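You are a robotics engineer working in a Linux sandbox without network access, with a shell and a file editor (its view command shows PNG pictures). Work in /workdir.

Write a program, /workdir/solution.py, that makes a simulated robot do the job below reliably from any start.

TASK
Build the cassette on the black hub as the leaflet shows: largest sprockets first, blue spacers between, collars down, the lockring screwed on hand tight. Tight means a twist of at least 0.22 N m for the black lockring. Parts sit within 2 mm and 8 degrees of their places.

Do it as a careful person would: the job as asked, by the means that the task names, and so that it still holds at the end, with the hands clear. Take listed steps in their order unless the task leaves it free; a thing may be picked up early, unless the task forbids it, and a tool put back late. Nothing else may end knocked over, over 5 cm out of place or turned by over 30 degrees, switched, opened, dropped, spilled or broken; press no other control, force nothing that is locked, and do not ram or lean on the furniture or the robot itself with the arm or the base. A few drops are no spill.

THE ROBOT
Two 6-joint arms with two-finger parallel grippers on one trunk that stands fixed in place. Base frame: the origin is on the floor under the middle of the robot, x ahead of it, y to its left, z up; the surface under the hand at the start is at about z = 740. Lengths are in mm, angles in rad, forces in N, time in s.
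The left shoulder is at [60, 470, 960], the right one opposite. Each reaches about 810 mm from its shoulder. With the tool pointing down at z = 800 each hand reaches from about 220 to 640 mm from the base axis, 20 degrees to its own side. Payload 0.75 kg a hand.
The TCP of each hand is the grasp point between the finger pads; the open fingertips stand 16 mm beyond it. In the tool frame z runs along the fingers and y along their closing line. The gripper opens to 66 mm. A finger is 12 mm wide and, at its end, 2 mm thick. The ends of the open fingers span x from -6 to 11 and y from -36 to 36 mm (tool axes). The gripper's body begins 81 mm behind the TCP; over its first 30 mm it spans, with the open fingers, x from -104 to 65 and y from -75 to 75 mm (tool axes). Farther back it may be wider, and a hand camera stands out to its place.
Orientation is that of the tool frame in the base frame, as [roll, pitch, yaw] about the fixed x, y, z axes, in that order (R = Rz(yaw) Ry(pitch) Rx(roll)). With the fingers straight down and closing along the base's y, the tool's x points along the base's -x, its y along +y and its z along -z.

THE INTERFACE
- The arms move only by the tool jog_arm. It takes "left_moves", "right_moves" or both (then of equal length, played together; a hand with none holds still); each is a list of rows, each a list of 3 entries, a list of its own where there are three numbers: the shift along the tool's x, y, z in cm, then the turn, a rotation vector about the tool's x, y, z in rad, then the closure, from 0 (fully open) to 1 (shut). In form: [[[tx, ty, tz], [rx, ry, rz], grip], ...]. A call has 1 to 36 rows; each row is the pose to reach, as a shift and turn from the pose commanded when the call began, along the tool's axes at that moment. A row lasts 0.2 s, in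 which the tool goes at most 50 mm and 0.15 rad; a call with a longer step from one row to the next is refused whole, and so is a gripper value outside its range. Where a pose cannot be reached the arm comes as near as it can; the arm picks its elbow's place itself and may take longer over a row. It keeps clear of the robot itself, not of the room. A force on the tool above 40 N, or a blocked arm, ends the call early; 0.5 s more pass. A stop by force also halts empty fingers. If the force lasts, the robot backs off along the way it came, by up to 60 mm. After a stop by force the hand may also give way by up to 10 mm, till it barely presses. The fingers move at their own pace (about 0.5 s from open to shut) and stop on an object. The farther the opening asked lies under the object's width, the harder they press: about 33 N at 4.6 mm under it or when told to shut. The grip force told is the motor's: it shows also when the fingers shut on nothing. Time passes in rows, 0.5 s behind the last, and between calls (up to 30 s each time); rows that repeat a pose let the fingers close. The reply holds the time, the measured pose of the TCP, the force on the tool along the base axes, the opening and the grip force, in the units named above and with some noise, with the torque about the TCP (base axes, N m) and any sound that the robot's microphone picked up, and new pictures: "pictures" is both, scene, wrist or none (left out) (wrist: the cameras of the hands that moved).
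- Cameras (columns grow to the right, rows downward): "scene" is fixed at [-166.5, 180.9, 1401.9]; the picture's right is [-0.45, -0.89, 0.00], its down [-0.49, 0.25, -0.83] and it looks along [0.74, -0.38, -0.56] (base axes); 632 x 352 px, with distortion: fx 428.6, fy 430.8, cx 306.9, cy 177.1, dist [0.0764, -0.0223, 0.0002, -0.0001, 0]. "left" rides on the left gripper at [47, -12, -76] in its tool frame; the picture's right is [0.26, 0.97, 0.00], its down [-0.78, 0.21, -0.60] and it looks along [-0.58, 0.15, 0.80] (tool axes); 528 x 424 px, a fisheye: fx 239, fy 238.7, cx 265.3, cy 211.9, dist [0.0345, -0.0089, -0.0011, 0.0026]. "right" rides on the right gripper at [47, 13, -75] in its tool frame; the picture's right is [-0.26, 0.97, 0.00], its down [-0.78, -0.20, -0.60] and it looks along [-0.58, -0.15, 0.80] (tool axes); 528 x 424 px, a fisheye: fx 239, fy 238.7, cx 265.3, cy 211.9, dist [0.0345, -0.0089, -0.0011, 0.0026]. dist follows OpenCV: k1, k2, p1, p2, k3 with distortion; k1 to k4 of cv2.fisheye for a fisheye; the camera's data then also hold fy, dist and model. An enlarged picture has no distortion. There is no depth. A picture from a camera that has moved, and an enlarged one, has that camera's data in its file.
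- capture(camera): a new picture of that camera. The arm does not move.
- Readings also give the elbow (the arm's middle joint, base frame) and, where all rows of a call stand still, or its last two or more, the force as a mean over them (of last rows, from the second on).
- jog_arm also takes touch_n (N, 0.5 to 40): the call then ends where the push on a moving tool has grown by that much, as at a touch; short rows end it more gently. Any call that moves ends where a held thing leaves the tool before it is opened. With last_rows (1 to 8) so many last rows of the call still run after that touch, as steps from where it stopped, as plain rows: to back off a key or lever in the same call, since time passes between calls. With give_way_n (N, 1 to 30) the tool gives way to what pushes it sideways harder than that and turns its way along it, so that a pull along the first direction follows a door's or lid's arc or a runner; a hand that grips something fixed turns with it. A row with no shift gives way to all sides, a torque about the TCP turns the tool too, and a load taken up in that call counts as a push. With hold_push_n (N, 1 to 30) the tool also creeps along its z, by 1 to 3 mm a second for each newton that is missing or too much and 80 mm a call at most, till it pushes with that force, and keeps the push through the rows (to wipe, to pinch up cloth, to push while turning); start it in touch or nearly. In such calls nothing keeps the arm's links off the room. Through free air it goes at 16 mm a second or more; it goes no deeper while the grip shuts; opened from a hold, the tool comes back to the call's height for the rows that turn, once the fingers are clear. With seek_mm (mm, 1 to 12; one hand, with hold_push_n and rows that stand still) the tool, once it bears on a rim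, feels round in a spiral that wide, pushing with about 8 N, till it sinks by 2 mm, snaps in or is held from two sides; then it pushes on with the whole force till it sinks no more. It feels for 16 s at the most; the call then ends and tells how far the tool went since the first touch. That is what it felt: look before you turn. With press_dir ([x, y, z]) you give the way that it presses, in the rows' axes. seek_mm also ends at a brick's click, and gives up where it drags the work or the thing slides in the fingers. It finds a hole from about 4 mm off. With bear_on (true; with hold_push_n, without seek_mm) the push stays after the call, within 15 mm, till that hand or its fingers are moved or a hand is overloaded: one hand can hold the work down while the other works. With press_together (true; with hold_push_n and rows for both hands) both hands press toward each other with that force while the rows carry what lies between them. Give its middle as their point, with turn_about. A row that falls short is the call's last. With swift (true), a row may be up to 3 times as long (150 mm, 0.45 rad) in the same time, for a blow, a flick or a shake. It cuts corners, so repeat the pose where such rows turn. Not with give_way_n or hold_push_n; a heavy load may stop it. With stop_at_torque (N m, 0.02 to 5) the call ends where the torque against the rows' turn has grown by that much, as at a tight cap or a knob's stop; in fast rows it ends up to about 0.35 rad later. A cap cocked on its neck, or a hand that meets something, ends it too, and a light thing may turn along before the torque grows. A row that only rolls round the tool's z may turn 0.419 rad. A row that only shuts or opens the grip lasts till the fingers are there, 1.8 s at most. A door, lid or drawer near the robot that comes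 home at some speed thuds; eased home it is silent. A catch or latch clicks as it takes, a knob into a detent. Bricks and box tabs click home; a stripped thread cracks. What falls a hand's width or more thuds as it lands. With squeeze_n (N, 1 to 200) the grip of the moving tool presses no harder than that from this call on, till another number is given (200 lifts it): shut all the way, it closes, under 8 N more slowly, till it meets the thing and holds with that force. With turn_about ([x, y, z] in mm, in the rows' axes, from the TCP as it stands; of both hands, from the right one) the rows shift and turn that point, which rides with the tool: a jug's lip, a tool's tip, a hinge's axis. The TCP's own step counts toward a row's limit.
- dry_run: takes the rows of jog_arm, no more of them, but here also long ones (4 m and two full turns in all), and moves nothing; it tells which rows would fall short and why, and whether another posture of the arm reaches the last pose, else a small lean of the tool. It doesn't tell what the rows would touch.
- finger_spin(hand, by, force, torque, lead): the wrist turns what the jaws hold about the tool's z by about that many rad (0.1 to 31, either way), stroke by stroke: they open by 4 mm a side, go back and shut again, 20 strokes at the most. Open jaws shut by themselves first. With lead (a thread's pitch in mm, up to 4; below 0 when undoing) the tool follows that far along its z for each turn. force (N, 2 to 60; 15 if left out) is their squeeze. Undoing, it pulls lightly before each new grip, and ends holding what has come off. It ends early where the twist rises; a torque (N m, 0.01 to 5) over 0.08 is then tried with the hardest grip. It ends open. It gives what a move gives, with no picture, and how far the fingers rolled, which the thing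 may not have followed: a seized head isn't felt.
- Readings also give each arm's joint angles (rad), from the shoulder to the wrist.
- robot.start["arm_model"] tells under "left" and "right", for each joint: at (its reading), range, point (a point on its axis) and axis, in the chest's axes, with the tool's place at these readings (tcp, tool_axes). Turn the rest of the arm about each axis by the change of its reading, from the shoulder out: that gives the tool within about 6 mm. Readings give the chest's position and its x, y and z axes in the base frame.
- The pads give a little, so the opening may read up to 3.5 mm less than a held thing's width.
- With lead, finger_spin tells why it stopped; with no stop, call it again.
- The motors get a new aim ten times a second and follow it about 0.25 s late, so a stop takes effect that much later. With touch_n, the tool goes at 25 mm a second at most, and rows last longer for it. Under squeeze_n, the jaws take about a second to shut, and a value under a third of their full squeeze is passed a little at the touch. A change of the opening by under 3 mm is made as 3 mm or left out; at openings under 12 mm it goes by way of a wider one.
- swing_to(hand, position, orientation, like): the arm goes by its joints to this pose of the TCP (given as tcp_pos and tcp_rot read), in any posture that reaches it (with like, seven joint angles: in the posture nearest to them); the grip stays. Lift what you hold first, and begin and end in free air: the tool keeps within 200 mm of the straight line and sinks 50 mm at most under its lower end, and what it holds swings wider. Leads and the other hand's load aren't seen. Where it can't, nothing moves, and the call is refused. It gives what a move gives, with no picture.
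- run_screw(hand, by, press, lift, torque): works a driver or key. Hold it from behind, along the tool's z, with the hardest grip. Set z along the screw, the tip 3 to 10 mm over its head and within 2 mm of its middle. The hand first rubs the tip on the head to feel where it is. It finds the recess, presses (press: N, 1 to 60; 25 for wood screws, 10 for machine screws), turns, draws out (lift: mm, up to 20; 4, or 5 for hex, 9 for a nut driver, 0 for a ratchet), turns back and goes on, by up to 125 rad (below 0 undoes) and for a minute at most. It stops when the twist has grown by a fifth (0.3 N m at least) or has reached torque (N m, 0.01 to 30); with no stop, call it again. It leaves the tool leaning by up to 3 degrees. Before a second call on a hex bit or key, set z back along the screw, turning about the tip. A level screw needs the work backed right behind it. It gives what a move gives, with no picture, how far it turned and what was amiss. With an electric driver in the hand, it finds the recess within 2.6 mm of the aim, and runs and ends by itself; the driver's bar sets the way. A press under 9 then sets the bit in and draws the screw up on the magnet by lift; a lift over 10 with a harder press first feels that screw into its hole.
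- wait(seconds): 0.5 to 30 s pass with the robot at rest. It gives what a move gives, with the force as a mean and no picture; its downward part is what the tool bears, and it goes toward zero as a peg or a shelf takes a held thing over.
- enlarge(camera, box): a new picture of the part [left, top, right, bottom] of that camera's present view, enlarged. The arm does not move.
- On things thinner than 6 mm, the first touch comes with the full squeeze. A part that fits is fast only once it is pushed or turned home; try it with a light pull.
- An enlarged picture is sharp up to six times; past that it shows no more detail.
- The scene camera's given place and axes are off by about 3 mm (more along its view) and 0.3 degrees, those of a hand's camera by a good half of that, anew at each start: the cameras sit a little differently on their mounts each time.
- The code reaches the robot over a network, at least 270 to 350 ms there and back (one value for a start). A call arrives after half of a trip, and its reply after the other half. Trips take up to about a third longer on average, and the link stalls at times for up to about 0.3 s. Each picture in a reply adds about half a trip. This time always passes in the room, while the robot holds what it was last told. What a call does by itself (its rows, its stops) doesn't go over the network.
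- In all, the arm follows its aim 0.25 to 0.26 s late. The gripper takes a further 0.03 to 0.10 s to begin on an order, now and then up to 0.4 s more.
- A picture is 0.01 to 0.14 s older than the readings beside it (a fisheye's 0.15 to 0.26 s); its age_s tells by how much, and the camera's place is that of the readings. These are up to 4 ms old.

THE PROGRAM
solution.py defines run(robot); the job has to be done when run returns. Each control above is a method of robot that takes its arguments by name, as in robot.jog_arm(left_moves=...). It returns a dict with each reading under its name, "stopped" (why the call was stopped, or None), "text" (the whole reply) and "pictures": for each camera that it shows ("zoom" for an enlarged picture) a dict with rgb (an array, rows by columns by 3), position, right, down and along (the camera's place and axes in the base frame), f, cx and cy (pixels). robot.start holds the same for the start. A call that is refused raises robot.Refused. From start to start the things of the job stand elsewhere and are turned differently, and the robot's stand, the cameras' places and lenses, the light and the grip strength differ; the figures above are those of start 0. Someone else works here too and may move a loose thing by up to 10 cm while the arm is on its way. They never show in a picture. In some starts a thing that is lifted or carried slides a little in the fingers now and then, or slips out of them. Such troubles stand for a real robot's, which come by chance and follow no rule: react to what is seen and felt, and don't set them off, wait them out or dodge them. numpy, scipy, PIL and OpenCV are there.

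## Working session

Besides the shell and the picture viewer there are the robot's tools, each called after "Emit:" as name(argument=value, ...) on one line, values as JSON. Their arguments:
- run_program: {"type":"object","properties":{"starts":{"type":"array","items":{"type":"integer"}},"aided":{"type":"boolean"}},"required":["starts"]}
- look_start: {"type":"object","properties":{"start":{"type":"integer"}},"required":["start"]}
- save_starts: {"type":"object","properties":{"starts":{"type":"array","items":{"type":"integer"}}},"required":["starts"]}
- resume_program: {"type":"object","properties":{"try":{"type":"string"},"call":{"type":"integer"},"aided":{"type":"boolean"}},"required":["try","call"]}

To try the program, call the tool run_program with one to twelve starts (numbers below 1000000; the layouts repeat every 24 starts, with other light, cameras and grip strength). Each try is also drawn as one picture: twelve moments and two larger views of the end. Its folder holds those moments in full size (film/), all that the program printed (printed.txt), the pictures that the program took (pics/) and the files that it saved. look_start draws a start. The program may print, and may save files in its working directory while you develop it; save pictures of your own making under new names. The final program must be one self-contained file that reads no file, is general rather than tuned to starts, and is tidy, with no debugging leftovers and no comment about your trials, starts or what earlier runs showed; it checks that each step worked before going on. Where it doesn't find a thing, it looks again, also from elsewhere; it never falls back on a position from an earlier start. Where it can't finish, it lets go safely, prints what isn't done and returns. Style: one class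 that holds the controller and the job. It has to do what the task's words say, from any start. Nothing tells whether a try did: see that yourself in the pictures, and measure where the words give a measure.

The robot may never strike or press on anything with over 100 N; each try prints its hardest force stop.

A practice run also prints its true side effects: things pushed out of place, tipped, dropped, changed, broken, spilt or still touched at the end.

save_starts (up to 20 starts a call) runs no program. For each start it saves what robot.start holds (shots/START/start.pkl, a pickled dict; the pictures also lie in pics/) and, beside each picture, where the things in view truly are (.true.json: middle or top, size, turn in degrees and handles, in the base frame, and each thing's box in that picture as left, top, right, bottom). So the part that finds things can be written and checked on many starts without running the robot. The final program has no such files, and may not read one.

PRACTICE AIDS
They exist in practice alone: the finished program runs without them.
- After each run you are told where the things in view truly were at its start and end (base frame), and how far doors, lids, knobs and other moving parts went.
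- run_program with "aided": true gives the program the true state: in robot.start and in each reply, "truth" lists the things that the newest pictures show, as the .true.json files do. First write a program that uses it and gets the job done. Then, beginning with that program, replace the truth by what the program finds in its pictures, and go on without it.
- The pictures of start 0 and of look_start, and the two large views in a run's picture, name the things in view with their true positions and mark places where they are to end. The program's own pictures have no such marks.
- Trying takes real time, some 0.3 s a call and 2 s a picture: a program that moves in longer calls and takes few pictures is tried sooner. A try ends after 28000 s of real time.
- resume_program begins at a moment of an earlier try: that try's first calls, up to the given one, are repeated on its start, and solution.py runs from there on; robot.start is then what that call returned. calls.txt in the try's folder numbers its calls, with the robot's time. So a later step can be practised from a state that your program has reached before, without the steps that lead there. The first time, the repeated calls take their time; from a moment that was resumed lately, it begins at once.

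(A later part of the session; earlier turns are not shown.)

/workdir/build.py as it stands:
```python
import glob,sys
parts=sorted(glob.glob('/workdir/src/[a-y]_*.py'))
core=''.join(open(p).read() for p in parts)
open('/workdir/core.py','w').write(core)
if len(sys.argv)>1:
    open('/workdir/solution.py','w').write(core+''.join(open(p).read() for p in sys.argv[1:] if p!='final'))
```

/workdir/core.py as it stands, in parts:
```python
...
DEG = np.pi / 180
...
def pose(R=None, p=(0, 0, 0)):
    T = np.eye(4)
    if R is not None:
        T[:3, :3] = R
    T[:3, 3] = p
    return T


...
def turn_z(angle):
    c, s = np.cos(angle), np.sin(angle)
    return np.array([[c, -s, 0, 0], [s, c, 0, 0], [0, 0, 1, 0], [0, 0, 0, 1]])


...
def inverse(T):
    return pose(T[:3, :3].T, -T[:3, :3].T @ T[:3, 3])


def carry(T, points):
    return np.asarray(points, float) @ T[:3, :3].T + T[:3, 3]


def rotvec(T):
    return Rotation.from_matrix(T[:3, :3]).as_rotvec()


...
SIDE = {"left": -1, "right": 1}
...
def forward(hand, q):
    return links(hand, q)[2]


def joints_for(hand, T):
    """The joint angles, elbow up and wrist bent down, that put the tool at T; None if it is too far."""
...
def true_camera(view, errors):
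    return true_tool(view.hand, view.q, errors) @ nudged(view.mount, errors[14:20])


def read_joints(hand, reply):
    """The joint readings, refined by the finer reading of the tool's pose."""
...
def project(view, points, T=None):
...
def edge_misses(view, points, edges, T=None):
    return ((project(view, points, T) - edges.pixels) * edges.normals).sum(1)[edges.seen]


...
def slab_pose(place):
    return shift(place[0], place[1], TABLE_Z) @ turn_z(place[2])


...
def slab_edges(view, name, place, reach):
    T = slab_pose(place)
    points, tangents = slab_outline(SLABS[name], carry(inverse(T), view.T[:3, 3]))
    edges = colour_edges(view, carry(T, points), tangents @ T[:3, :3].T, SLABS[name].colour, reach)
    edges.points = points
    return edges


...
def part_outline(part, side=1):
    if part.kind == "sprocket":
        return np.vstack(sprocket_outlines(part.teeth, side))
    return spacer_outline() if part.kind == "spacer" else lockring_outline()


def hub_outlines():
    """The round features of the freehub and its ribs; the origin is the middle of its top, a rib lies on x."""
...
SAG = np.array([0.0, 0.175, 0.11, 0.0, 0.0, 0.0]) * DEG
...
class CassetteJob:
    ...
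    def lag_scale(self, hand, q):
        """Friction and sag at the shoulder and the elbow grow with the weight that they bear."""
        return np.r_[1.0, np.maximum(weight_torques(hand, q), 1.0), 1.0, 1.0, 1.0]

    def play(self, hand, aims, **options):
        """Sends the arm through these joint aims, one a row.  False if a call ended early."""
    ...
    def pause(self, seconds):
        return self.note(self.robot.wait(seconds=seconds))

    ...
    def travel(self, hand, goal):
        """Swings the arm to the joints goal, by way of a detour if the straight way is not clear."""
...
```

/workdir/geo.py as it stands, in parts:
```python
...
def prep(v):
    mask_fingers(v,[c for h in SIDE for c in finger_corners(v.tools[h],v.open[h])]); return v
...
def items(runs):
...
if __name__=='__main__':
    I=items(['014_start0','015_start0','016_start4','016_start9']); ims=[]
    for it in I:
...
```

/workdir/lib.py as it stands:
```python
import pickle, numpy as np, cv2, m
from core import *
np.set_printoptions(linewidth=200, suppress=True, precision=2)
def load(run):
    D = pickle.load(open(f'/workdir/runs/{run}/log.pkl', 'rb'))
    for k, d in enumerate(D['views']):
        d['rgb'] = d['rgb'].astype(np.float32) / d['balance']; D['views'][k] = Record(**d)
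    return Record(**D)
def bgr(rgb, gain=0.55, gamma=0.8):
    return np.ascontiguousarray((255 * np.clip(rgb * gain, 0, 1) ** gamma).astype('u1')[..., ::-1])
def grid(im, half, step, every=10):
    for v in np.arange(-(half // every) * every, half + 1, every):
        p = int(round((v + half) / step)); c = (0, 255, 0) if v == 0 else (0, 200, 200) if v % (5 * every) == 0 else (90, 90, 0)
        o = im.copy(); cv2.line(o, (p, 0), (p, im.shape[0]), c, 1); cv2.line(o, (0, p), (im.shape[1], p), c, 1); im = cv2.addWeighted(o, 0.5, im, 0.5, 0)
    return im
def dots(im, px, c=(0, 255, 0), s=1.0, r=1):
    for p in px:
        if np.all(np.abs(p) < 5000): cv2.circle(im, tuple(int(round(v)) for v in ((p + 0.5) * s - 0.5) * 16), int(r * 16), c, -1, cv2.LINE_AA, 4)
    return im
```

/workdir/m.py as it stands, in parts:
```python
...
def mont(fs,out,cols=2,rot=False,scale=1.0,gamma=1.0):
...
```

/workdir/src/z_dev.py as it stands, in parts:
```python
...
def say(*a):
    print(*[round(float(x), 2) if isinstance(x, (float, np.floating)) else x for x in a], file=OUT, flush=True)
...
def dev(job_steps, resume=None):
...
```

```bash
cd /workdir && cat runs/017_start0/dev.txt runs/017_start0/printed.txt | cut -c1-200; tail -3 runs/017_start0/calls.txt
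```

```text
hub [ 523.21 -103.06  894.41] [ -0.    -0.   -90.39] 0.77
## hub call 39 t 103.7 real 76
side [1.22 0.93 0.29] [-0.33  0.6   0.88] 0.58
grasp (np.float64(0.19343668512075582), 30)
     c [ 0.8   0.72 -1.46] [-0.14  0.34 -0.41  0.15  0.34 -0.12]
     c [-1.12 -0.82 -2.34] [ 0.11  0.39 -0.32  0.11  0.21 -0.09]
     c [-0.61 -1.03 -0.02] [ 0.08  0.14 -0.28  0.11  0.15 -0.1 ]
     c [-0.5  -0.95  0.17] [ 0.07  0.12 -0.28  0.11  0.16 -0.1 ]
     c [-0.39 -0.89  0.36] [ 0.05  0.1  -0.28  0.11  0.16 -0.1 ]
     c [ 0.33 -0.45  0.42] [-0.03 -0.   -0.08  0.07 -0.07 -0.11]
gripped 10.2 32.5 [-0.87 -0.27 -0.55]
  held [-0.76 -4.82 -3.5 ] [-0.59 -0.55  0.55] 0.08 hub [-5.99  1.74 -4.84] 0.24 off [-0.04  0.89  6.32] [-0.86  0.37  0.54]
## brought sprocket cluster call 69 t 173.2 real 140
     c [ 0.91  1.65 -1.67] [-0.17 -0.03  0.19 -0.22 -0.13  0.03]
     c [ 0.93  1.6  -1.82] [-0.17 -0.01  0.16 -0.23 -0.13  0.23]
     c [ 1.1   1.26 -1.91] [-0.12  0.04  0.1  -0.04 -0.22 -0.06]
     c [ 1.17  1.41 -2.01] [-0.14  0.06  0.11 -0.02 -0.15  0.01]
     c [ 1.17  1.42 -1.74] [-0.14  0.    0.12 -0.11 -0.23 -0.03]
     c [ 1.11  1.38 -1.48] [-0.13 -0.03  0.13 -0.11 -0.23 -0.02]
     c [ 1.18  1.34 -1.36] [-0.14 -0.03  0.11 -0.14 -0.25 -0.07]
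     c [ 1.18  1.34 -1.36] [-0.14 -0.03  0.11 -0.14 -0.25 -0.07]
     c [ 1.18  1.34 -1.36] [-0.14 -0.03  0.11 -0.14 -0.25 -0.07]
     c [ 1.18  1.34 -1.36] [-0.14 -0.03  0.11 -0.14 -0.25 -0.07]
     c [ 1.23  1.39 -1.37] [-0.14 -0.02  0.11 -0.1  -0.23 -0.02]
     c [ 1.33  1.06 -1.37] [-0.13  0.06 -0.01 -0.11 -0.21  0.02]
  held [-0.83 -0.83 -0.12] [-0.22 -0.43 -1.56] 0.08 hub [-6.43  1.4  -7.89] 0.23 off [-2.39  0.87  5.05] [-0.52 -0.17 -1.48]
     c [1.43 1.62 2.89] [-0.18 -0.22  0.16  0.31  0.35 -0.36]
     c [1.57 1.34 2.54] [-0.17 -0.18  0.06  0.18  0.19 -0.03]
     c [1.68 1.4  2.54] [-0.23 -0.16 -0.03 -0.15  0.19  0.03]
     c [1.69 1.3  2.53] [-0.2  -0.16 -0.02 -0.    0.16 -0.02]
     c [1.7  1.29 2.62] [-0.2  -0.15 -0.03  0.02  0.2  -0.03]
     c [1.71 1.29 2.6 ] [-0.2  -0.15 -0.03  0.02  0.2  -0.03]
     c [1.71 1.29 2.6 ] [-0.2  -0.15 -0.03  0.02  0.2  -0.03]
     c [1.75 1.28 2.58] [-0.19 -0.14 -0.03  0.08  0.19 -0.04]
     c [1.73 1.21 2.63] [-0.18 -0.14 -0.04  0.08  0.19 -0.04]
     c [1.8  1.18 2.4 ] [-0.18 -0.1  -0.07  0.1   0.2  -0.02]
     c [1.99 1.3  2.39] [-0.18 -0.1  -0.06  0.18  0.18 -0.02]
     c [2.02 1.25 2.39] [-0.15 -0.09 -0.03  0.39  0.19 -0.16]
     c [2.03 1.11 2.42] [-0.14 -0.07 -0.07  0.42  0.2  -0.14]
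     c [1.79 1.09 2.33] [-0.17 -0.08 -0.08  0.13  0.19  0.33]
     c [1.84 1.14 2.34] [-0.18 -0.09 -0.09  0.08  0.18  0.38]
     c [1.82 1.14 2.32] [-0.18 -0.09 -0.08  0.07  0.16  0.38]
     c [1.82 1.14 2.32] [-0.18 -0.09 -0.08  0.07  0.16  0.38]
     c [1.82 1.14 2.32] [-0.18 -0.09 -0.08  0.07  0.16  0.38]
     c [1.82 1.14 2.32] [-0.18 -0.09 -0.08  0.07  0.16  0.38]
     c [2.01 1.   2.34] [-0.18 -0.08 -0.16 -0.    0.09  0.43]
  lined False [-1.01  2.08  4.06 -0.2  -0.38  0.14]
  lowered -7 [-0.95  2.91  4.2   0.13 -1.02  0.13] [-12.0, 18.1, 12.1] 10.2
  held [0.4  0.82 2.51] [-0.44 -0.58  1.29] 0.08 hub [-6.17  1.46 -2.97] 0.26 off [-0.53  3.47  1.8 ] [-0.32 -1.61  1.42]
104 211.0 s jog_arm
105 215.3 s jog_arm
106 215.6 s enlarge
```

View /workdir/runs/017_start0/film.png

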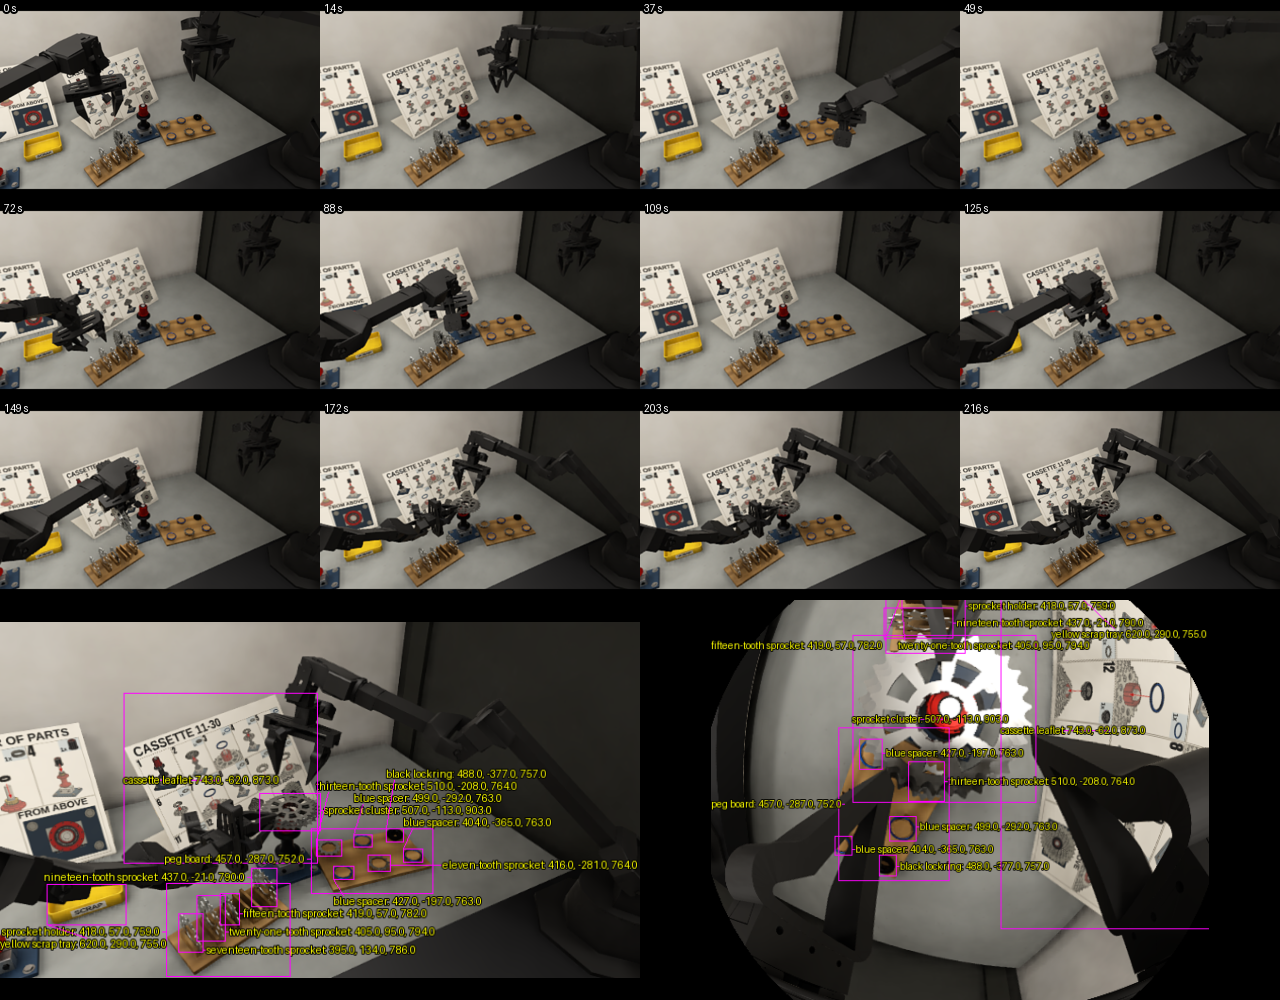

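```bash
cd /workdir && cat > t3.py <<'E'
from geo import *
D=load('017_start0'); ims=[]
S=pickle.load(open('runs/017_start0/state_69.pkl','rb'))
for v in D.views[-5:]:
    prep(v); im=bgr(v.rgb); ims.append(im); print(v.call,v.hand,v.T[:3,3],v.tools['left'][:3,3])
    dots(im,project(v,carry(S['hub'],np.vstack(hub_outlines())[:,0])))
    if v.hand=='right': dots(im,project(v,carry(v.tools['left']@S['parts'][0].held,part_outline(S['parts'][0])[:,0])),(255,0,255))
m.mont(ims,'v/m.png',3)
print(S['parts'][0].held)
for k,(n,a,r) in enumerate(D.log):
    if 52<k<70: print(k+1,n,r.get('t'),r.get('left_opening'),r.get('left_tcp_pos'),r.get('left_ft_force'))
E
python3 t3.py
```

```text
39 right [ 452.89 -157.66 1010.42] [ 309.5   417.71 1068.22]
45 left [405.55 156.46 934.57] [442.55 110.46 867.5 ]
69 right [ 522.95 -103.56 1056.07] [509.5  -61.77 905.55]
84 right [ 523.48 -103.73 1056.21] [510.15 -60.52 901.19]
106 right [ 524.07 -103.35 1053.89] [511.05 -62.15 899.67]
[[ 0.33 -0.94 -0.01  5.07]
 [-0.01  0.01 -1.    3.88]
 [ 0.94  0.33 -0.   40.18]
 [ 0.    0.    0.    1.  ]]
54 jog_arm 137.2 28.1 [419.1, 23.5, 852.0] [9.3, -16.8, -2.1]
55 jog_arm 138.2 28.1 [419.2, 23.6, 852.2] [9.0, -15.2, -1.8]
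56 jog_arm 139.3 28.1 [420.0, 24.0, 852.2] [10.4, -17.0, -2.1]
57 jog_arm 140.5 28.1 [420.4, 23.8, 852.6] [2.9, -5.8, -0.5]
58 jog_arm 142.1 10.2 [420.4, 24.0, 852.6] [-1.2, 0.5, -0.4]
59 jog_arm 145.6 10.2 [419.0, 24.3, 902.9] [-4.0, 6.9, -4.4]
60 jog_arm 148.8 10.2 [419.8, 22.6, 980.3] [-4.6, 7.5, -7.1]
61 jog_arm 153.3 10.2 [308.5, 414.1, 1078.8] [8.1, -3.4, 0.4]
62 jog_arm 154.9 10.2 [301.7, 418.7, 1077.2] [3.6, -1.7, -3.5]
63 jog_arm 159.4 10.2 [415.6, 44.0, 1100.7] [-9.5, 6.2, -3.4]
64 jog_arm 162.8 10.2 [500.0, -59.6, 1032.2] [-1.4, 1.7, -4.6]
65 jog_arm 165.7 10.2 [501.5, -62.8, 933.1] [-2.0, 1.1, -2.8]
66 jog_arm 167.5 10.2 [501.9, -62.0, 920.5] [-4.8, 4.1, -2.1]
67 jog_arm 171.9 10.2 [502.1, -62.2, 921.6] [-1.7, 2.6, -2.8]
68 jog_arm 173.2 10.2 [502.2, -62.3, 921.9] [-1.9, 0.9, -3.3]
69 enlarge None None None None
70 jog_arm 175.7 10.2 [502.6, -60.7, 917.7] [3.3, -2.1, -3.9]
```

View /workdir/v/m.png

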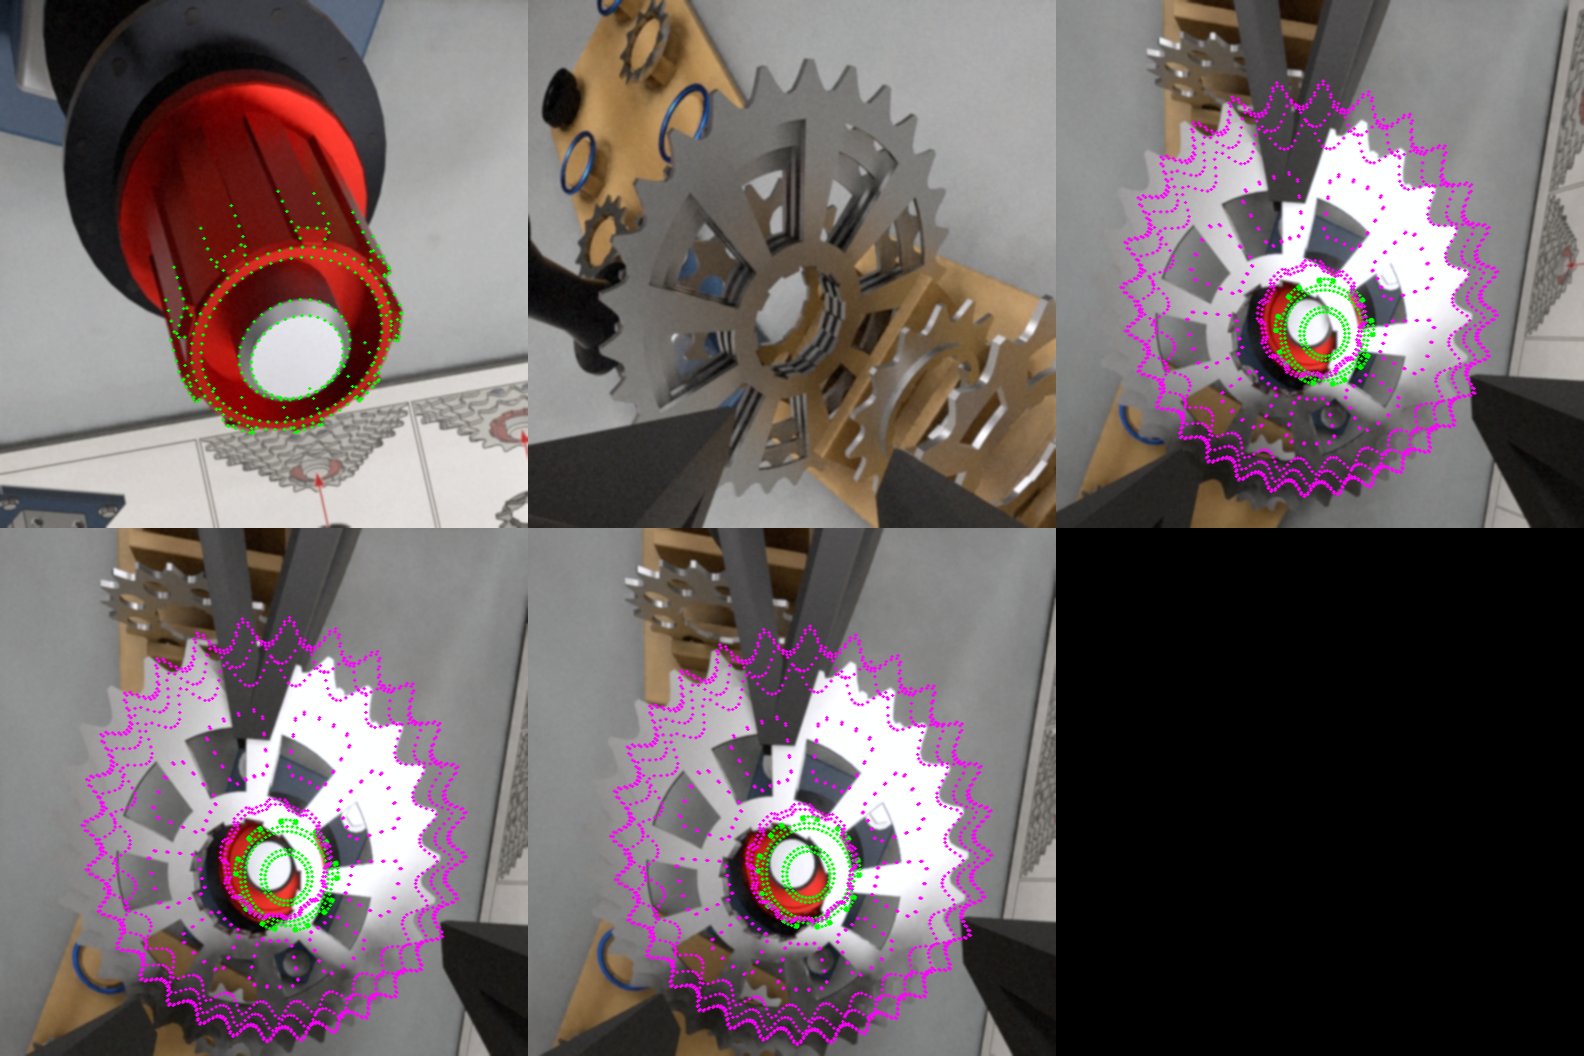

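```bash
cd /workdir && cat > t3.py <<'E'
from geo import *
for r in ('014_start0','015_start0','017_start0'):
    D=load(r); print(r,D.places)
    for h in SIDE: e=D.errors[h]; print('  ',h,e[:8]/DEG,e[8:11],e[11:14]/DEG,e[14:17],e[17:]/DEG)
    for v in D.views:
        if v.fisheye is not None and getattr(v,'call',0)<37:
            v.T=true_camera(v,D.errors[v.hand]); o=[]
            for n,pl in D.places.items():
                e=slab_edges(v,n,pl,2.5); r_=edge_misses(v,carry(slab_pose(pl),e.points),e); o.append((int((abs(r_)<1).sum()),round(float(np.median(abs(r_))),2) if len(r_) else 0))
            if r!='015_start0': print('      ',v.hand,v.q/DEG,o)
        elif v.hand=='right' and v.fisheye is None: print('    zoom',v.q/DEG,getattr(v,'tag',''))
E
python3 t3.py
```

```text
014_start0 {'board': array([ 469.62, -285.06,   -1.71]), 'holder': array([432.47,  57.84,  -1.31]), 'foot': array([ 523.26, -104.25,   -1.57])}
   left [-0.41 -0.55  0.33 -0.71 -3.21 -2.67  0.02  0.03] [-0.45 -4.87 -9.13] [-0.23  0.05  0.04] [-0.25  0.03 -0.22] [-0.41  0.36  0.3 ]
   right [-0.69 -0.3   0.18  0.9  -3.34 -0.97  0.01  0.  ] [ 0.41  4.88 -1.9 ] [-0.02  0.19 -0.06] [ 1.22 -0.26  2.98] [ 0.04  0.03 -0.01]
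       right [48.58 16.61 63.39  0.1  99.52 48.69] [(56, 0.23), (62, 0.13), (37, 0.21)]
       right [28.27 19.98 75.95  5.98 88.4   1.78] [(64, 0.19), (33, 0.17), (27, 0.13)]
       right [ -5.21   5.4  124.34  66.9   56.8   71.71] [(44, 0.31), (44, 0.08), (30, 0.17)]
       right [ 32.78 -13.97 136.18  -2.95  32.17 -13.69] [(53, 0.15), (5, 0.24), (29, 0.18)]
       right [ 72.12  12.01 116.83 -64.19  67.45 -75.91] [(48, 0.26), (31, 0.35), (43, 0.16)]
       right [  41.45   10.91  101.04  -22.7    53.99 -125.74] [(57, 0.24), (14, 0.19), (37, 0.15)]
       left [42.53 50.98 25.07 17.39 98.35 40.01] [(55, 0.35), (44, 0.57), (36, 0.16)]
       left [21.81 27.59 90.58 63.79 60.94 72.28] [(43, 0.28), (45, 0.22), (46, 0.29)]
       left [ 51.08   9.78 108.41  -1.6   36.19 -13.78] [(30, 0.81), (32, 0.46), (4, 0.57)]
       left [ 80.49  35.52  76.31 -55.77  74.33 -74.29] [(48, 0.51), (42, 0.21), (46, 0.2)]
       left [  57.87   39.11   54.52  -17.41   72.1  -128.41] [(54, 0.14), (48, 0.17), (36, 0.2)]
    zoom [29.96 50.87 31.4  20.59 97.7  85.8 ] hub
    zoom [28.69 32.52 67.53 24.12 69.81 -1.75] hub
    zoom [ 53.1   55.9   26.38 -34.4  103.25   0.3 ] hub
    zoom [ 20.42  27.09 112.37 111.37  53.38 -62.68] hub
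015_start0 {'board': array([ 469.29, -284.98,   -1.71]), 'holder': array([431.18,  57.83,  -1.31]), 'foot': array([ 522.49, -103.95,   -1.57])}
   left [-0.3  -0.67  0.3  -0.72 -3.31 -2.49  0.01  0.09] [-0.5  -4.03 -8.74] [-0.22  0.05  0.03] [0.33 0.2  0.1 ] [-0.37  0.21  0.15]
   right [-0.62 -0.39  0.51  0.95 -3.31 -1.05  0.02 -0.09] [ 0.47  4.04 -1.83] [-0.03  0.24 -0.06] [ 1.41 -0.61  3.09] [-0.   -0.   -0.04]
    zoom [ 29.99  53.63  23.62  20.79 102.98  88.15] held sprocket cluster
    zoom [ 36.3   34.22  89.9   -1.09  58.8  -45.5 ] above first spacer
017_start0 {'board': array([ 468.57, -284.83,   -1.71]), 'holder': array([432.  ,  57.97,  -1.32]), 'foot': array([ 522.51, -104.12,   -1.58])}
   left [-0.43 -0.65  0.22 -0.67 -3.21 -2.82  0.02  0.1 ] [ -0.34  -5.35 -10.44] [-0.31  0.    0.04] [-0.1   0.36 -0.65] [-0.45  0.36  0.28]
   right [-0.65 -0.33  0.25  0.9  -3.35 -0.83  0.01  0.02] [ 0.3   5.36 -3.2 ] [-0.04  0.08 -0.06] [1.13 0.03 2.26] [0.03 0.06 0.02]
       right [48.61 16.71 63.32  0.   99.55 48.62] [(55, 0.22), (62, 0.16), (36, 0.23)]
       right [28.18 20.   75.89  5.99 88.41  1.8 ] [(64, 0.2), (33, 0.22), (25, 0.14)]
       right [ -5.1    5.17 124.57  66.98  56.5   71.77] [(44, 0.19), (46, 0.16), (31, 0.21)]
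       right [ 32.69 -13.8  136.06  -2.8   32.27 -13.56] [(55, 0.2), (5, 0.23), (29, 0.21)]
       right [ 72.    12.01 116.46 -64.19  67.49 -76.29] [(47, 0.19), (29, 0.25), (45, 0.16)]
       right [  41.45   10.97  100.58  -22.62   54.33 -125.82] [(56, 0.24), (14, 0.26), (36, 0.11)]
       left [42.66 51.11 22.91 17.26 99.39 40.43] [(55, 0.44), (44, 0.45), (36, 0.24)]
       left [21.88 27.67 90.55 63.88 60.92 72.41] [(43, 0.29), (45, 0.22), (46, 0.37)]
       left [ 51.03   9.94 108.26  -1.79  36.28 -13.59] [(36, 0.69), (32, 0.3), (3, 0.56)]
       left [ 80.43  35.74  76.08 -55.76  74.4  -74.19] [(46, 0.52), (42, 0.28), (46, 0.21)]
       left [  57.97   39.2    54.3   -17.56   72.47 -128.2 ] [(55, 0.19), (48, 0.14), (39, 0.19)]
    zoom [35.12 28.52 70.98  7.4  61.46  0.09] 
    zoom [ 31.2   55.44  17.47  13.88 106.87  88.44] 
    zoom [ 31.13  55.78  16.63  13.95 107.25  88.54] 
    zoom [ 31.12  56.06  16.59  13.97 107.3   88.5 ] 
```

```bash
cd /workdir && cat > x5.py <<'E'
def steps(j):
    Q={'left':np.array([67,55,58.3,-110.8,56.3,34])*DEG,'right':np.array([25,38,60,-2,72,-2])*DEG}
    j.travel('right',Q['right']); j.travel('left',Q['left']); j.pause(15)
    base={h:forward(h,j.arms[h].aim) for h in SIDE}
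    seq=[(0.2*k,0,0,0) for k in range(1,9)]+[(1.6,0.2*k,0,0) for k in range(1,7)]+[(1.6,1.2,0,0.1*k) for k in range(1,6)]
    seq+=[(5,0,0,0),(0,0,0,0),(-5,0,0,0),(0,0,0,0),(0,5,0,0),(0,0,0,0),(0,-5,0,0),(0,0,0,0),(2,0,0,0),(0,0,0,0),(0,2,0,0),(0,0,0,0)]
    def rep(tag):
        o=[]
        for h in SIDE:
            a=j.arms[h]; q=a.q.copy(); q[1]=a.aim[1]; q[2]-=SAG[2]*j.lag_scale(h,q)[2]
            A=forward(h,q); B=forward(h,a.aim); o+=[h[0],(q-a.aim)/DEG,A[:3,3]-B[:3,3]]
        say(tag,*o)
    rep('start')
    for s in seq:
        for h in SIDE:
            T=pose(turn_z(s[3]*DEG)[:3,:3]@base[h][:3,:3],base[h][:3,3]+s[:3]); j.play(h,[joints_for(h,T)])
        j.pause(13); rep(np.array(s))
run = dev(steps,('017_start0',39))
E
python3 build.py src/z_dev.py x5.py
```

```text
(no output)
```

Emit:
resume_program(try="017_start0", call=39)

```text
start 0: the program ran to its end; ended at 625 s after 97 calls; force stops 0; side effects: none; picture: runs/018_start0/film.png
truly, at the start (base frame, mm): sprocket cluster middle [429.0, 17.0, 812.0], turned 105.0 degrees; blue spacer middle [427.0, -197.0, 763.0], turned -98.0 degrees; twenty-one-tooth sprocket middle [405.0, 94.0, 794.0], turned 15.0 degrees; blue spacer middle [404.0, -365.0, 763.0], turned -98.0 degrees; nineteen-tooth sprocket middle [437.0, -21.0, 790.0], turned 15.0 degrees; blue spacer middle [499.0, -292.0, 763.0], turned -98.0 degrees; seventeen-tooth sprocket middle [396.0, 133.0, 786.0], turned 15.0 degrees; fifteen-tooth sprocket middle [418.0, 57.0, 782.0], turned -75.0 degrees; thirteen-tooth sprocket middle [510.0, -208.0, 764.0], turned -98.0 degrees; eleven-tooth sprocket middle [416.0, -281.0, 764.0], turned -98.0 degrees; black lockring middle [488.0, -377.0, 757.0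], turned -98.0 degrees; sprocket holder middle [418.0, 56.0, 759.0], turned -75.0 degrees; peg board middle [457.0, -287.0, 752.0], turned -98.0 degrees
truly, at the end (base frame, mm): sprocket cluster middle [429.0, 17.0, 812.0], turned 105.0 degrees; blue spacer middle [427.0, -197.0, 763.0], turned -98.0 degrees; twenty-one-tooth sprocket middle [405.0, 94.0, 794.0], turned 15.0 degrees; blue spacer middle [404.0, -365.0, 763.0], turned -98.0 degrees; nineteen-tooth sprocket middle [437.0, -21.0, 790.0], turned 15.0 degrees; blue spacer middle [499.0, -292.0, 763.0], turned -98.0 degrees; seventeen-tooth sprocket middle [396.0, 133.0, 786.0], turned 15.0 degrees; fifteen-tooth sprocket middle [418.0, 57.0, 782.0], turned -75.0 degrees; thirteen-tooth sprocket middle [510.0, -208.0, 764.0], turned -98.0 degrees; eleven-tooth sprocket middle [416.0, -281.0, 764.0], turned -98.0 degrees; black lockring middle [488.0, -377.0, 757.0], turned -98.0 degrees; peg board middle [457.0, -287.0, 752.0], turned -98.0 degrees; cassette leaflet middle [743.0, -62.0, 873.0], turned -69.0 degrees; sprocket holder middle [418.0, 56.0, 759.0], turned -75.0 degrees
```

```bash
cd /workdir && cat runs/018_start0/dev.txt | cut -c1-200; cat runs/018_start0/printed.txt
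```

```text
start l [ 0.01  0.    0.03  0.22 -0.07  0.  ] [-0.01  0.08 -0.91] r [-0.03  0.   -0.51  0.1   0.48 -0.26] [0.36 0.17 2.7 ]
[0.2 0.  0.  0. ] l [ 0.05  0.    0.04  0.28 -0.1   0.02] [-0.4  -0.18 -1.19] r [-0.04  0.   -0.51  0.2   0.53 -0.28] [0.09 0.29 2.64]
[0.4 0.  0.  0. ] l [ 0.07  0.    0.08  0.25 -0.07  0.02] [-0.63 -0.24 -1.33] r [-0.06  0.   -0.44  0.2   0.49 -0.29] [0.03 0.05 2.24]
[0.6 0.  0.  0. ] l [ 0.09  0.    0.1   0.25 -0.05  0.04] [-0.81 -0.27 -1.46] r [-0.07  0.   -0.37  0.2   0.44 -0.29] [-0.07 -0.03  1.83]
[0.8 0.  0.  0. ] l [ 0.03  0.   -0.06  0.27 -0.13  0.06] [-0.15 -0.3  -0.45] r [-0.08  0.   -0.39  0.2   0.43 -0.22] [ 0.1  -0.07  1.98]
[1. 0. 0. 0.] l [ 0.05  0.   -0.04  0.26 -0.11  0.08] [-0.37 -0.38 -0.52] r [-0.06  0.   -0.52  0.2   0.53 -0.2 ] [0.17 0.18 2.68]
[1.2 0.  0.  0. ] l [ 0.05  0.   -0.01  0.26 -0.09  0.09] [-0.45 -0.35 -0.71] r [-0.06  0.   -0.51  0.2   0.5  -0.2 ] [0.26 0.15 2.64]
[1.4 0.  0.  0. ] l [ 0.04  0.    0.26  0.19 -0.07  0.09] [-0.53  0.13 -2.46] r [-0.11  0.   -0.59  0.21  0.55 -0.29] [ 0.55 -0.16  3.1 ]
[1.6 0.  0.  0. ] l [ 0.06  0.    0.29  0.23 -0.01  0.11] [-0.63  0.3  -2.61] r [-0.11  0.   -0.58  0.21  0.53 -0.28] [ 0.58 -0.19  3.01]
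[1.6 0.2 0.  0. ] l [ 0.05  0.    0.13  0.25 -0.03  0.12] [-0.41  0.1  -1.58] r [-0.12  0.   -0.52  0.22  0.52 -0.3 ] [ 0.4  -0.3   2.66]
[1.6 0.4 0.  0. ] l [ 0.05  0.    0.03  0.25 -0.06  0.09] [-0.41 -0.14 -0.96] r [-0.13  0.   -0.48  0.22  0.52 -0.32] [ 0.36 -0.51  2.47]
[1.6 0.6 0.  0. ] l [-0.02  0.    0.18  0.19 -0.05  0.19] [ 0.13  0.49 -1.84] r [-0.1   0.   -0.55  0.22  0.5  -0.36] [ 0.49 -0.08  2.86]
[1.6 0.8 0.  0. ] l [-0.04  0.    0.09  0.23 -0.13  0.13] [ 0.37  0.33 -1.46] r [-0.1   0.   -0.5   0.22  0.51 -0.37] [ 0.31 -0.14  2.58]
[1.6 1.  0.  0. ] l [-0.12  0.    0.28  0.16 -0.2   0.18] [ 0.92  0.9  -2.72] r [-0.11  0.   -0.46  0.23  0.5  -0.38] [ 0.25 -0.27  2.37]
[1.6 1.2 0.  0. ] l [-0.08  0.    0.37  0.19 -0.1   0.15] [ 0.54  1.09 -3.3 ] r [-0.13  0.   -0.42  0.23  0.48 -0.4 ] [ 0.2  -0.44  2.14]
[1.6 1.2 0.  0.1] l [-0.1   0.    0.6   0.07 -0.21  0.31] [ 0.43  1.09 -4.76] r [-0.12  0.   -0.43  0.21  0.49 -0.29] [ 0.2  -0.44  2.17]
[1.6 1.2 0.  0.2] l [-0.09  0.    0.72 -0.14 -0.25  0.45] [ 0.17  0.83 -5.14] r [-0.1   0.   -0.44  0.19  0.48 -0.18] [ 0.21 -0.27  2.27]
[1.6 1.2 0.  0.3] l [-0.03  0.   -0.06  0.5  -0.11 -0.24] [ 0.53  0.45 -1.02] r [-0.05  0.   -0.37  0.16  0.49 -0.07] [-0.21 -0.09  1.83]
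[1.6 1.2 0.  0.4] l [-0.    0.    0.3   0.35 -0.14 -0.12] [-0.08  0.49 -3.2 ] r [-0.02  0.   -0.37  0.14  0.5   0.05] [-0.3   0.1   1.85]
[1.6 1.2 0.  0.5] l [-0.02  0.    0.31  0.27 -0.12  0.  ] [ 0.06  0.61 -3.1 ] r [-0.01  0.   -0.37  0.12  0.5   0.16] [-0.34  0.11  1.83]
[5 0 0 0] l [ 0.    0.    0.29  0.34 -0.05  0.06] [-0.09  0.69 -3.01] r [ 0.11  0.   -0.02  0.06  0.18 -0.23] [-1.01  0.93  0.  ]
[0 0 0 0] l [-0.04  0.   -0.09  0.28 -0.21 -0.16] [ 0.45 -0.12 -0.45] r [ 0.01  0.    0.11  0.13  0.07 -0.27] [-0.83  0.18 -0.69]
[-5  0  0  0] l [ 0.03  0.    0.08  0.29 -0.13 -0.09] [-0.25 -0.06 -1.56] r [-0.05  0.    0.03  0.07  0.08 -0.37] [-0.27 -0.43 -0.27]
[0 0 0 0] l [0.05 0.   0.4  0.27 0.01 0.12] [-0.62  0.64 -3.5 ] r [ 0.09  0.    0.36  0.01 -0.22 -0.09] [-0.98  0.51 -1.99]
[0 5 0 0] l [ 0.07  0.    0.15  0.5  -0.14 -0.08] [-0.57  0.04 -2.58] r [ 0.    0.   -0.04  0.08  0.05 -0.25] [-0.13  0.26  0.2 ]
[0 0 0 0] l [-0.02  0.    0.28  0.22 -0.01  0.24] [ 0.13  0.84 -2.57] r [ 0.07  0.   -0.2   0.    0.28 -0.11] [-0.41  0.58  1.  ]
[ 0 -5  0  0] l [-0.01  0.    0.3   0.18  0.12  0.35] [ 0.06  1.07 -2.36] r [ 0.06  0.   -0.2  -0.09  0.2  -0.08] [0.01 0.34 1.07]
[0 0 0 0] l [ 0.04  0.    0.21  0.29 -0.13  0.13] [-0.49  0.01 -2.42] r [ 0.04  0.    0.01 -0.02  0.02 -0.27] [-0.21  0.29 -0.04]
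[2 0 0 0] l [-0.    0.    0.46  0.27 -0.04  0.23] [-0.18  0.93 -4.01] r [ 0.08  0.   -0.28  0.02  0.12 -0.16] [0.3  1.05 1.6 ]
[0 0 0 0] l [-0.11  0.    0.07  0.28 -0.2   0.13] [ 1.07  0.68 -1.51] r [-0.01  0.   -0.31  0.02  0.31 -0.3 ] [0.17 0.05 1.61]
[0 2 0 0] l [ 0.01  0.    0.12  0.43 -0.22 -0.1 ] [-0.07  0.06 -2.3 ] r [-0.14  0.    0.05  0.06  0.1  -0.46] [-0.01 -1.28 -0.36]
[0 0 0 0] l [-0.03  0.    0.55  0.21 -0.08  0.34] [-0.03  1.07 -4.53] r [ 0.    0.   -0.1   0.03  0.19 -0.25] [-0.28  0.    0.46]
```

```bash
cd /workdir && cat > t3.py <<'E'
from lib import *
D=load('018_start0')
def jac(h,q):
    T=forward(h,q); J=[]
    for k in range(6):
        U=forward(h,q+1e-6*np.eye(6)[k]); J.append(np.r_[(U[:3,3]-T[:3,3])/1000,rotvec(U@inverse(T))]/1e-6)
    return np.array(J)
W=[r for n,a,r in D.log if n=='wait']
print({k:v for k,v in W[3].items() if k.startswith('right')})
for h in SIDE:
    print(h); prev=None
    for r in W:
        q=read_joints(h,r); F=np.r_[r.get(h+'_mean force',r[h+'_ft_force']),r[h+'_moment']]
        if prev is not None: print(np.round((q-prev)/DEG,2), np.round(jac(h,q)@F,2))
        prev=q
E
python3 t3.py
```

```text
{'right_tcp_pos': [574.1, -237.9, 924.2], 'right_tcp_rot': [-3.103, 0.175, -2.656], 'right_ft_force': [-0.6, 0.8, 1.0], 'right_mean force': [-0.11, 0.09, 0.05], 'right_moment': [-0.02, 0.02, 0.03], 'right_opening': 66.0, 'right_gripper_force': 0.1, 'right_joint angles': [0.435, 0.663, 0.0, 1.037, -0.031, 1.267, -0.04], 'right_elbow': [270.0, -372.0, 1160.1]}
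left
[ 0.02 -0.12 -0.03  0.07 -0.05  0.01] [ 0.07  0.53  0.26  0.1  -0.13  0.  ]
[ 0.   -0.06  0.   -0.03  0.   -0.01] [ 0.06  0.44  0.15  0.04 -0.15 -0.01]
[ 0.   -0.03 -0.01  0.    0.    0.  ] [ 0.11  0.22  0.04 -0.02 -0.15 -0.  ]
[-0.08  0.02 -0.2   0.02 -0.1   0.01] [0.   0.04 0.18 0.09 0.15 0.01]
[ 0.   -0.01 -0.02 -0.01 -0.    0.  ] [-0.12 -0.1   0.01  0.04  0.16  0.04]
[-0.01  0.   -0.01 -0.01 -0.01  0.  ] [-0.01 -0.05 -0.    0.    0.01  0.  ]
[-0.03 -0.05  0.24 -0.06 -0.   -0.01] [ 0.51  0.23 -0.2  -0.11 -0.4   0.02]
[-0.   -0.01 -0.01  0.03  0.04  0.01] [ 0.17  0.15  0.   -0.   -0.13  0.01]
[-0.02  0.03 -0.07 -0.   -0.02  0.06] [-0.08 -0.07  0.01 -0.01  0.07 -0.03]
[-0.    0.   -0.   -0.04 -0.02  0.02] [-0.08 -0.08 -0.02  0.03  0.03  0.  ]
[-0.07 -0.04  0.23 -0.09  0.01  0.15] [ 0.6   0.28 -0.18 -0.1  -0.46  0.02]
[-0.03 -0.03  0.    0.01 -0.07 -0.01] [ 0.19  0.13 -0.04  0.01 -0.13  0.03]
[-0.09 -0.11  0.28 -0.11 -0.06  0.1 ] [ 0.69  0.38 -0.16 -0.12 -0.54  0.  ]
[ 0.03 -0.07  0.18  0.01  0.11  0.02] [ 0.56  0.64 -0.1  -0.14 -0.66 -0.02]
[ 0.   -0.12  0.1  -0.01 -0.03  0.04] [ 0.21  0.38  0.06 -0.01 -0.29 -0.02]
[ 0.03 -0.02 -0.01 -0.1   0.04  0.01] [ 0.16  0.26  0.04 -0.01 -0.16 -0.01]
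[ 0.08  0.12 -0.91  0.76  0.23 -0.8 ] [-1.14 -0.76  0.28  0.24  0.84  0.01]
[ 0.05  0.02  0.23 -0.05  0.05 -0.01] [ 0.22 -0.07 -0.26 -0.19 -0.34 -0.05]
[ 0.    0.1  -0.11  0.03  0.1   0.  ] [-0.17 -0.34 -0.05 -0.    0.17 -0.02]
[-0.36  0.14 -0.55 -0.28 -0.79  0.11] [-0.69 -0.87  0.24  0.28  1.03  0.03]
[ 0.43 -0.02  0.57 -0.08  0.42  0.13] [ 0.29  0.06 -0.37 -0.24 -0.54 -0.05]
[ 0.54 -0.24  1.08  0.01  0.66  0.39] [ 0.64  1.08 -0.06 -0.17 -1.04 -0.05]
[-0.45 -0.01 -0.59 -0.03 -0.43 -0.11] [-0.35  0.12  0.49  0.27  0.56  0.01]
[-0.19 -0.33  1.89 -0.54  0.05  1.08] [ 1.44  1.93  0.14 -0.13 -1.48 -0.01]
[ 0.12  0.14 -2.02  0.5  -0.08 -0.96] [-1.   -0.65  0.29  0.19  0.98 -0.02]
[ 0.21  0.81 -2.23  0.77 -0.08 -1.23] [-1.55 -1.79 -0.    0.18  1.67 -0.01]
[-0.15 -0.18  2.16 -0.7  -0.04  1.12] [ 1.    0.7  -0.21 -0.17 -0.92  0.01]
[-0.23 -0.1  -0.12 -0.01 -0.14 -0.03] [ 0.2   0.48  0.3   0.14 -0.03  0.02]
[ 0.08 -0.05 -0.02  0.    0.08  0.03] [ 0.06  0.5   0.11  0.03 -0.28  0.01]
[ 0.04 -0.25  0.92 -0.17  0.06  0.29] [ 1.    1.14 -0.1  -0.18 -1.14 -0.02]
[ 0.05 -0.04 -0.44  0.09  0.05 -0.08] [-0.7   0.3   0.63  0.31  0.45 -0.02]
right
[-0.02 -0.   -0.08  0.11  0.09 -0.03] [-0.04  0.14  0.05 -0.   -0.02  0.04]
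[-0.03  0.   -0.01  0.   -0.   -0.02] [ 0.06 -0.02 -0.03 -0.   -0.01 -0.01]
[-0.01 -0.01 -0.    0.   -0.02 -0.  ] [ 0.1   0.    0.02  0.01  0.04 -0.03]
[-0.02  0.01 -0.1   0.    0.02  0.06] [ 0.07  0.27  0.49  0.01  0.28 -0.02]
[ 0.01  0.06 -0.21  0.    0.14  0.  ] [ 0.05  0.36  0.65  0.01  0.41 -0.01]
[-0.02  0.02 -0.07 -0.    0.   -0.01] [0.03 0.2  0.59 0.03 0.45 0.02]
[-0.06  0.07 -0.16  0.02  0.09 -0.1 ] [ 0.01  0.39  0.87 -0.01  0.58 -0.01]
[-0.01  0.06 -0.06 -0.    0.01  0.  ] [0.02 0.05 0.25 0.05 0.19 0.02]
[ 0.02 -0.01  0.02  0.    0.01  0.  ] [ 0.03  0.    0.15 -0.04  0.15 -0.01]
[ 0.    0.03 -0.01 -0.    0.02  0.  ] [-0.02 -0.04  0.05  0.    0.07  0.01]
[ 0.05  0.04 -0.1  -0.    0.   -0.02] [-0.09  0.3   0.61 -0.04  0.4  -0.02]
[0.02 0.01 0.01 0.   0.02 0.01] [-0.05 -0.01  0.04 -0.06  0.04 -0.03]
[ 0.01 -0.01 -0.    0.    0.01  0.  ] [-0.05 -0.05  0.02  0.01  0.04  0.01]
[ 0. -0.  0.  0.  0.  0.] [-0.   -0.03  0.01  0.    0.01  0.02]
[0. 0. 0. 0. 0. 0.] [-0.02 -0.01  0.02 -0.01  0.03 -0.01]
[ 0.01  0.06 -0.01  0.   -0.01  0.  ] [-0.01 -0.   -0.    0.01 -0.    0.02]
[ 0.04 -0.08  0.08 -0.    0.   -0.  ] [-0.04 -0.14 -0.32 -0.02 -0.22 -0.01]
[ 0.02  0.    0.    0.   -0.    0.  ] [-0.01 -0.01 -0.07 -0.   -0.06 -0.01]
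[ 0.    0.01  0.01 -0.    0.    0.  ] [-0.05  0.03 -0.01 -0.02 -0.01  0.02]
[-0.11  0.22 -0.84 -0.11  0.21 -0.13] [ 0.05 -0.04  0.73  0.11  0.81  0.01]
[ 0.13 -0.33  2.16  0.01 -0.98  0.24] [-0.11 -0.62 -2.27 -0.02 -1.71  0.02]
[ 0.17 -0.61  1.87 -0.12 -0.82  0.17] [-0.06 -0.18 -2.86 -0.05 -2.37 -0.02]
[-0.1  -0.01 -1.62  0.    0.52  0.  ] [ 0.18  1.27  1.72  0.08  0.88 -0.02]
[ 0.41  0.22 -1.35 -0.02  0.7   0.34] [-0.23  0.94  2.46 -0.    1.72  0.01]
[-0.42 -0.05  0.78  0.02 -0.2  -0.36] [ 0.19 -0.96 -1.55  0.04 -0.9   0.01]
[-0.51 -0.24  0.91  0.02 -0.49 -0.48] [ 0.21 -0.65 -1.89 -0.   -1.3  -0.  ]
[ 0.48  0.09 -0.7  -0.04  0.23  0.32] [-0.15  1.07  1.85 -0.04  1.07 -0.05]
[-0.06  0.25 -1.09  0.06  0.45 -0.  ] [ 0.06  0.95  2.54  0.05  1.81 -0.01]
[ 0.01 -0.03  0.78 -0.02 -0.16 -0.03] [ 0.09 -1.01 -1.58  0.03 -0.9  -0.01]
[ 0.07 -0.01 -0.02 -0.   -0.04  0.04] [-0.11  0.06  0.14 -0.03  0.1  -0.03]
[-0.06 -0.07  0.22  0.01 -0.08  0.01] [ 0.09 -0.53 -1.06  0.02 -0.7   0.  ]
```

```bash
cd /workdir && python3 - <<'E'
s=open('x5.py').read()
s=s.replace("j.play(h,[joints_for(h,T)])","q=joints_for(h,T); j.play(h,[q-np.r_[0,dq*DEG,0,0,0,0],q])")
s=s.replace("    for s in seq:\n","    seq=[(0,0,0,0),(0.3,0,0,0),(0.6,0,0,0),(0.6,0.4,0,0),(0.6,0.4,0,0.3),(2,0,0,0),(0,0,0,0),(0,2,0,0),(0,0,0,0)]\n    for dq,s in [(d,s) for d in (0.7,-0.7,1.5) for s in seq]:\n").replace("rep(np.array(s))","rep(np.r_[dq,s])")
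open('x5.py','w').write(s)
E
python3 build.py src/z_dev.py x5.py
```

```text
(no output)
```

Emit:
resume_program(try="017_start0", call=39)

```text
start 0: the program ran to its end; ended at 573 s after 85 calls; force stops 0; side effects: none; picture: runs/019_start0/film.png
truly, at the start (base frame, mm): sprocket cluster middle [429.0, 17.0, 812.0], turned 105.0 degrees; blue spacer middle [427.0, -197.0, 763.0], turned -98.0 degrees; twenty-one-tooth sprocket middle [405.0, 94.0, 794.0], turned 15.0 degrees; blue spacer middle [404.0, -365.0, 763.0], turned -98.0 degrees; nineteen-tooth sprocket middle [437.0, -21.0, 790.0], turned 15.0 degrees; blue spacer middle [499.0, -292.0, 763.0], turned -98.0 degrees; seventeen-tooth sprocket middle [396.0, 133.0, 786.0], turned 15.0 degrees; fifteen-tooth sprocket middle [418.0, 57.0, 782.0], turned -75.0 degrees; thirteen-tooth sprocket middle [510.0, -208.0, 764.0], turned -98.0 degrees; eleven-tooth sprocket middle [416.0, -281.0, 764.0], turned -98.0 degrees; black lockring middle [488.0, -377.0, 757.0], turned -98.0 degrees; sprocket holder middle [418.0, 56.0, 759.0], turned -75.0 degrees; peg board middle [457.0, -287.0, 752.0], turned -98.0 degrees
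truly, at the end (base frame, mm): sprocket cluster middle [429.0, 17.0, 812.0], turned 105.0 degrees; blue spacer middle [427.0, -197.0, 763.0], turned -98.0 degrees; twenty-one-tooth sprocket middle [405.0, 94.0, 794.0], turned 15.0 degrees; blue spacer middle [404.0, -365.0, 763.0], turned -98.0 degrees; nineteen-tooth sprocket middle [437.0, -21.0, 790.0], turned 15.0 degrees; blue spacer middle [499.0, -292.0, 763.0], turned -98.0 degrees; seventeen-tooth sprocket middle [396.0, 133.0, 786.0], turned 15.0 degrees; fifteen-tooth sprocket middle [418.0, 57.0, 782.0], turned -75.0 degrees; thirteen-tooth sprocket middle [510.0, -208.0, 764.0], turned -98.0 degrees; eleven-tooth sprocket middle [416.0, -281.0, 764.0], turned -98.0 degrees; black lockring middle [488.0, -377.0, 757.0], turned -98.0 degrees; peg board middle [457.0, -287.0, 752.0], turned -98.0 degrees; cassette leaflet middle [743.0, -62.0, 873.0], turned -69.0 degrees; sprocket holder middle [418.0, 56.0, 759.0], turned -75.0 degrees
```

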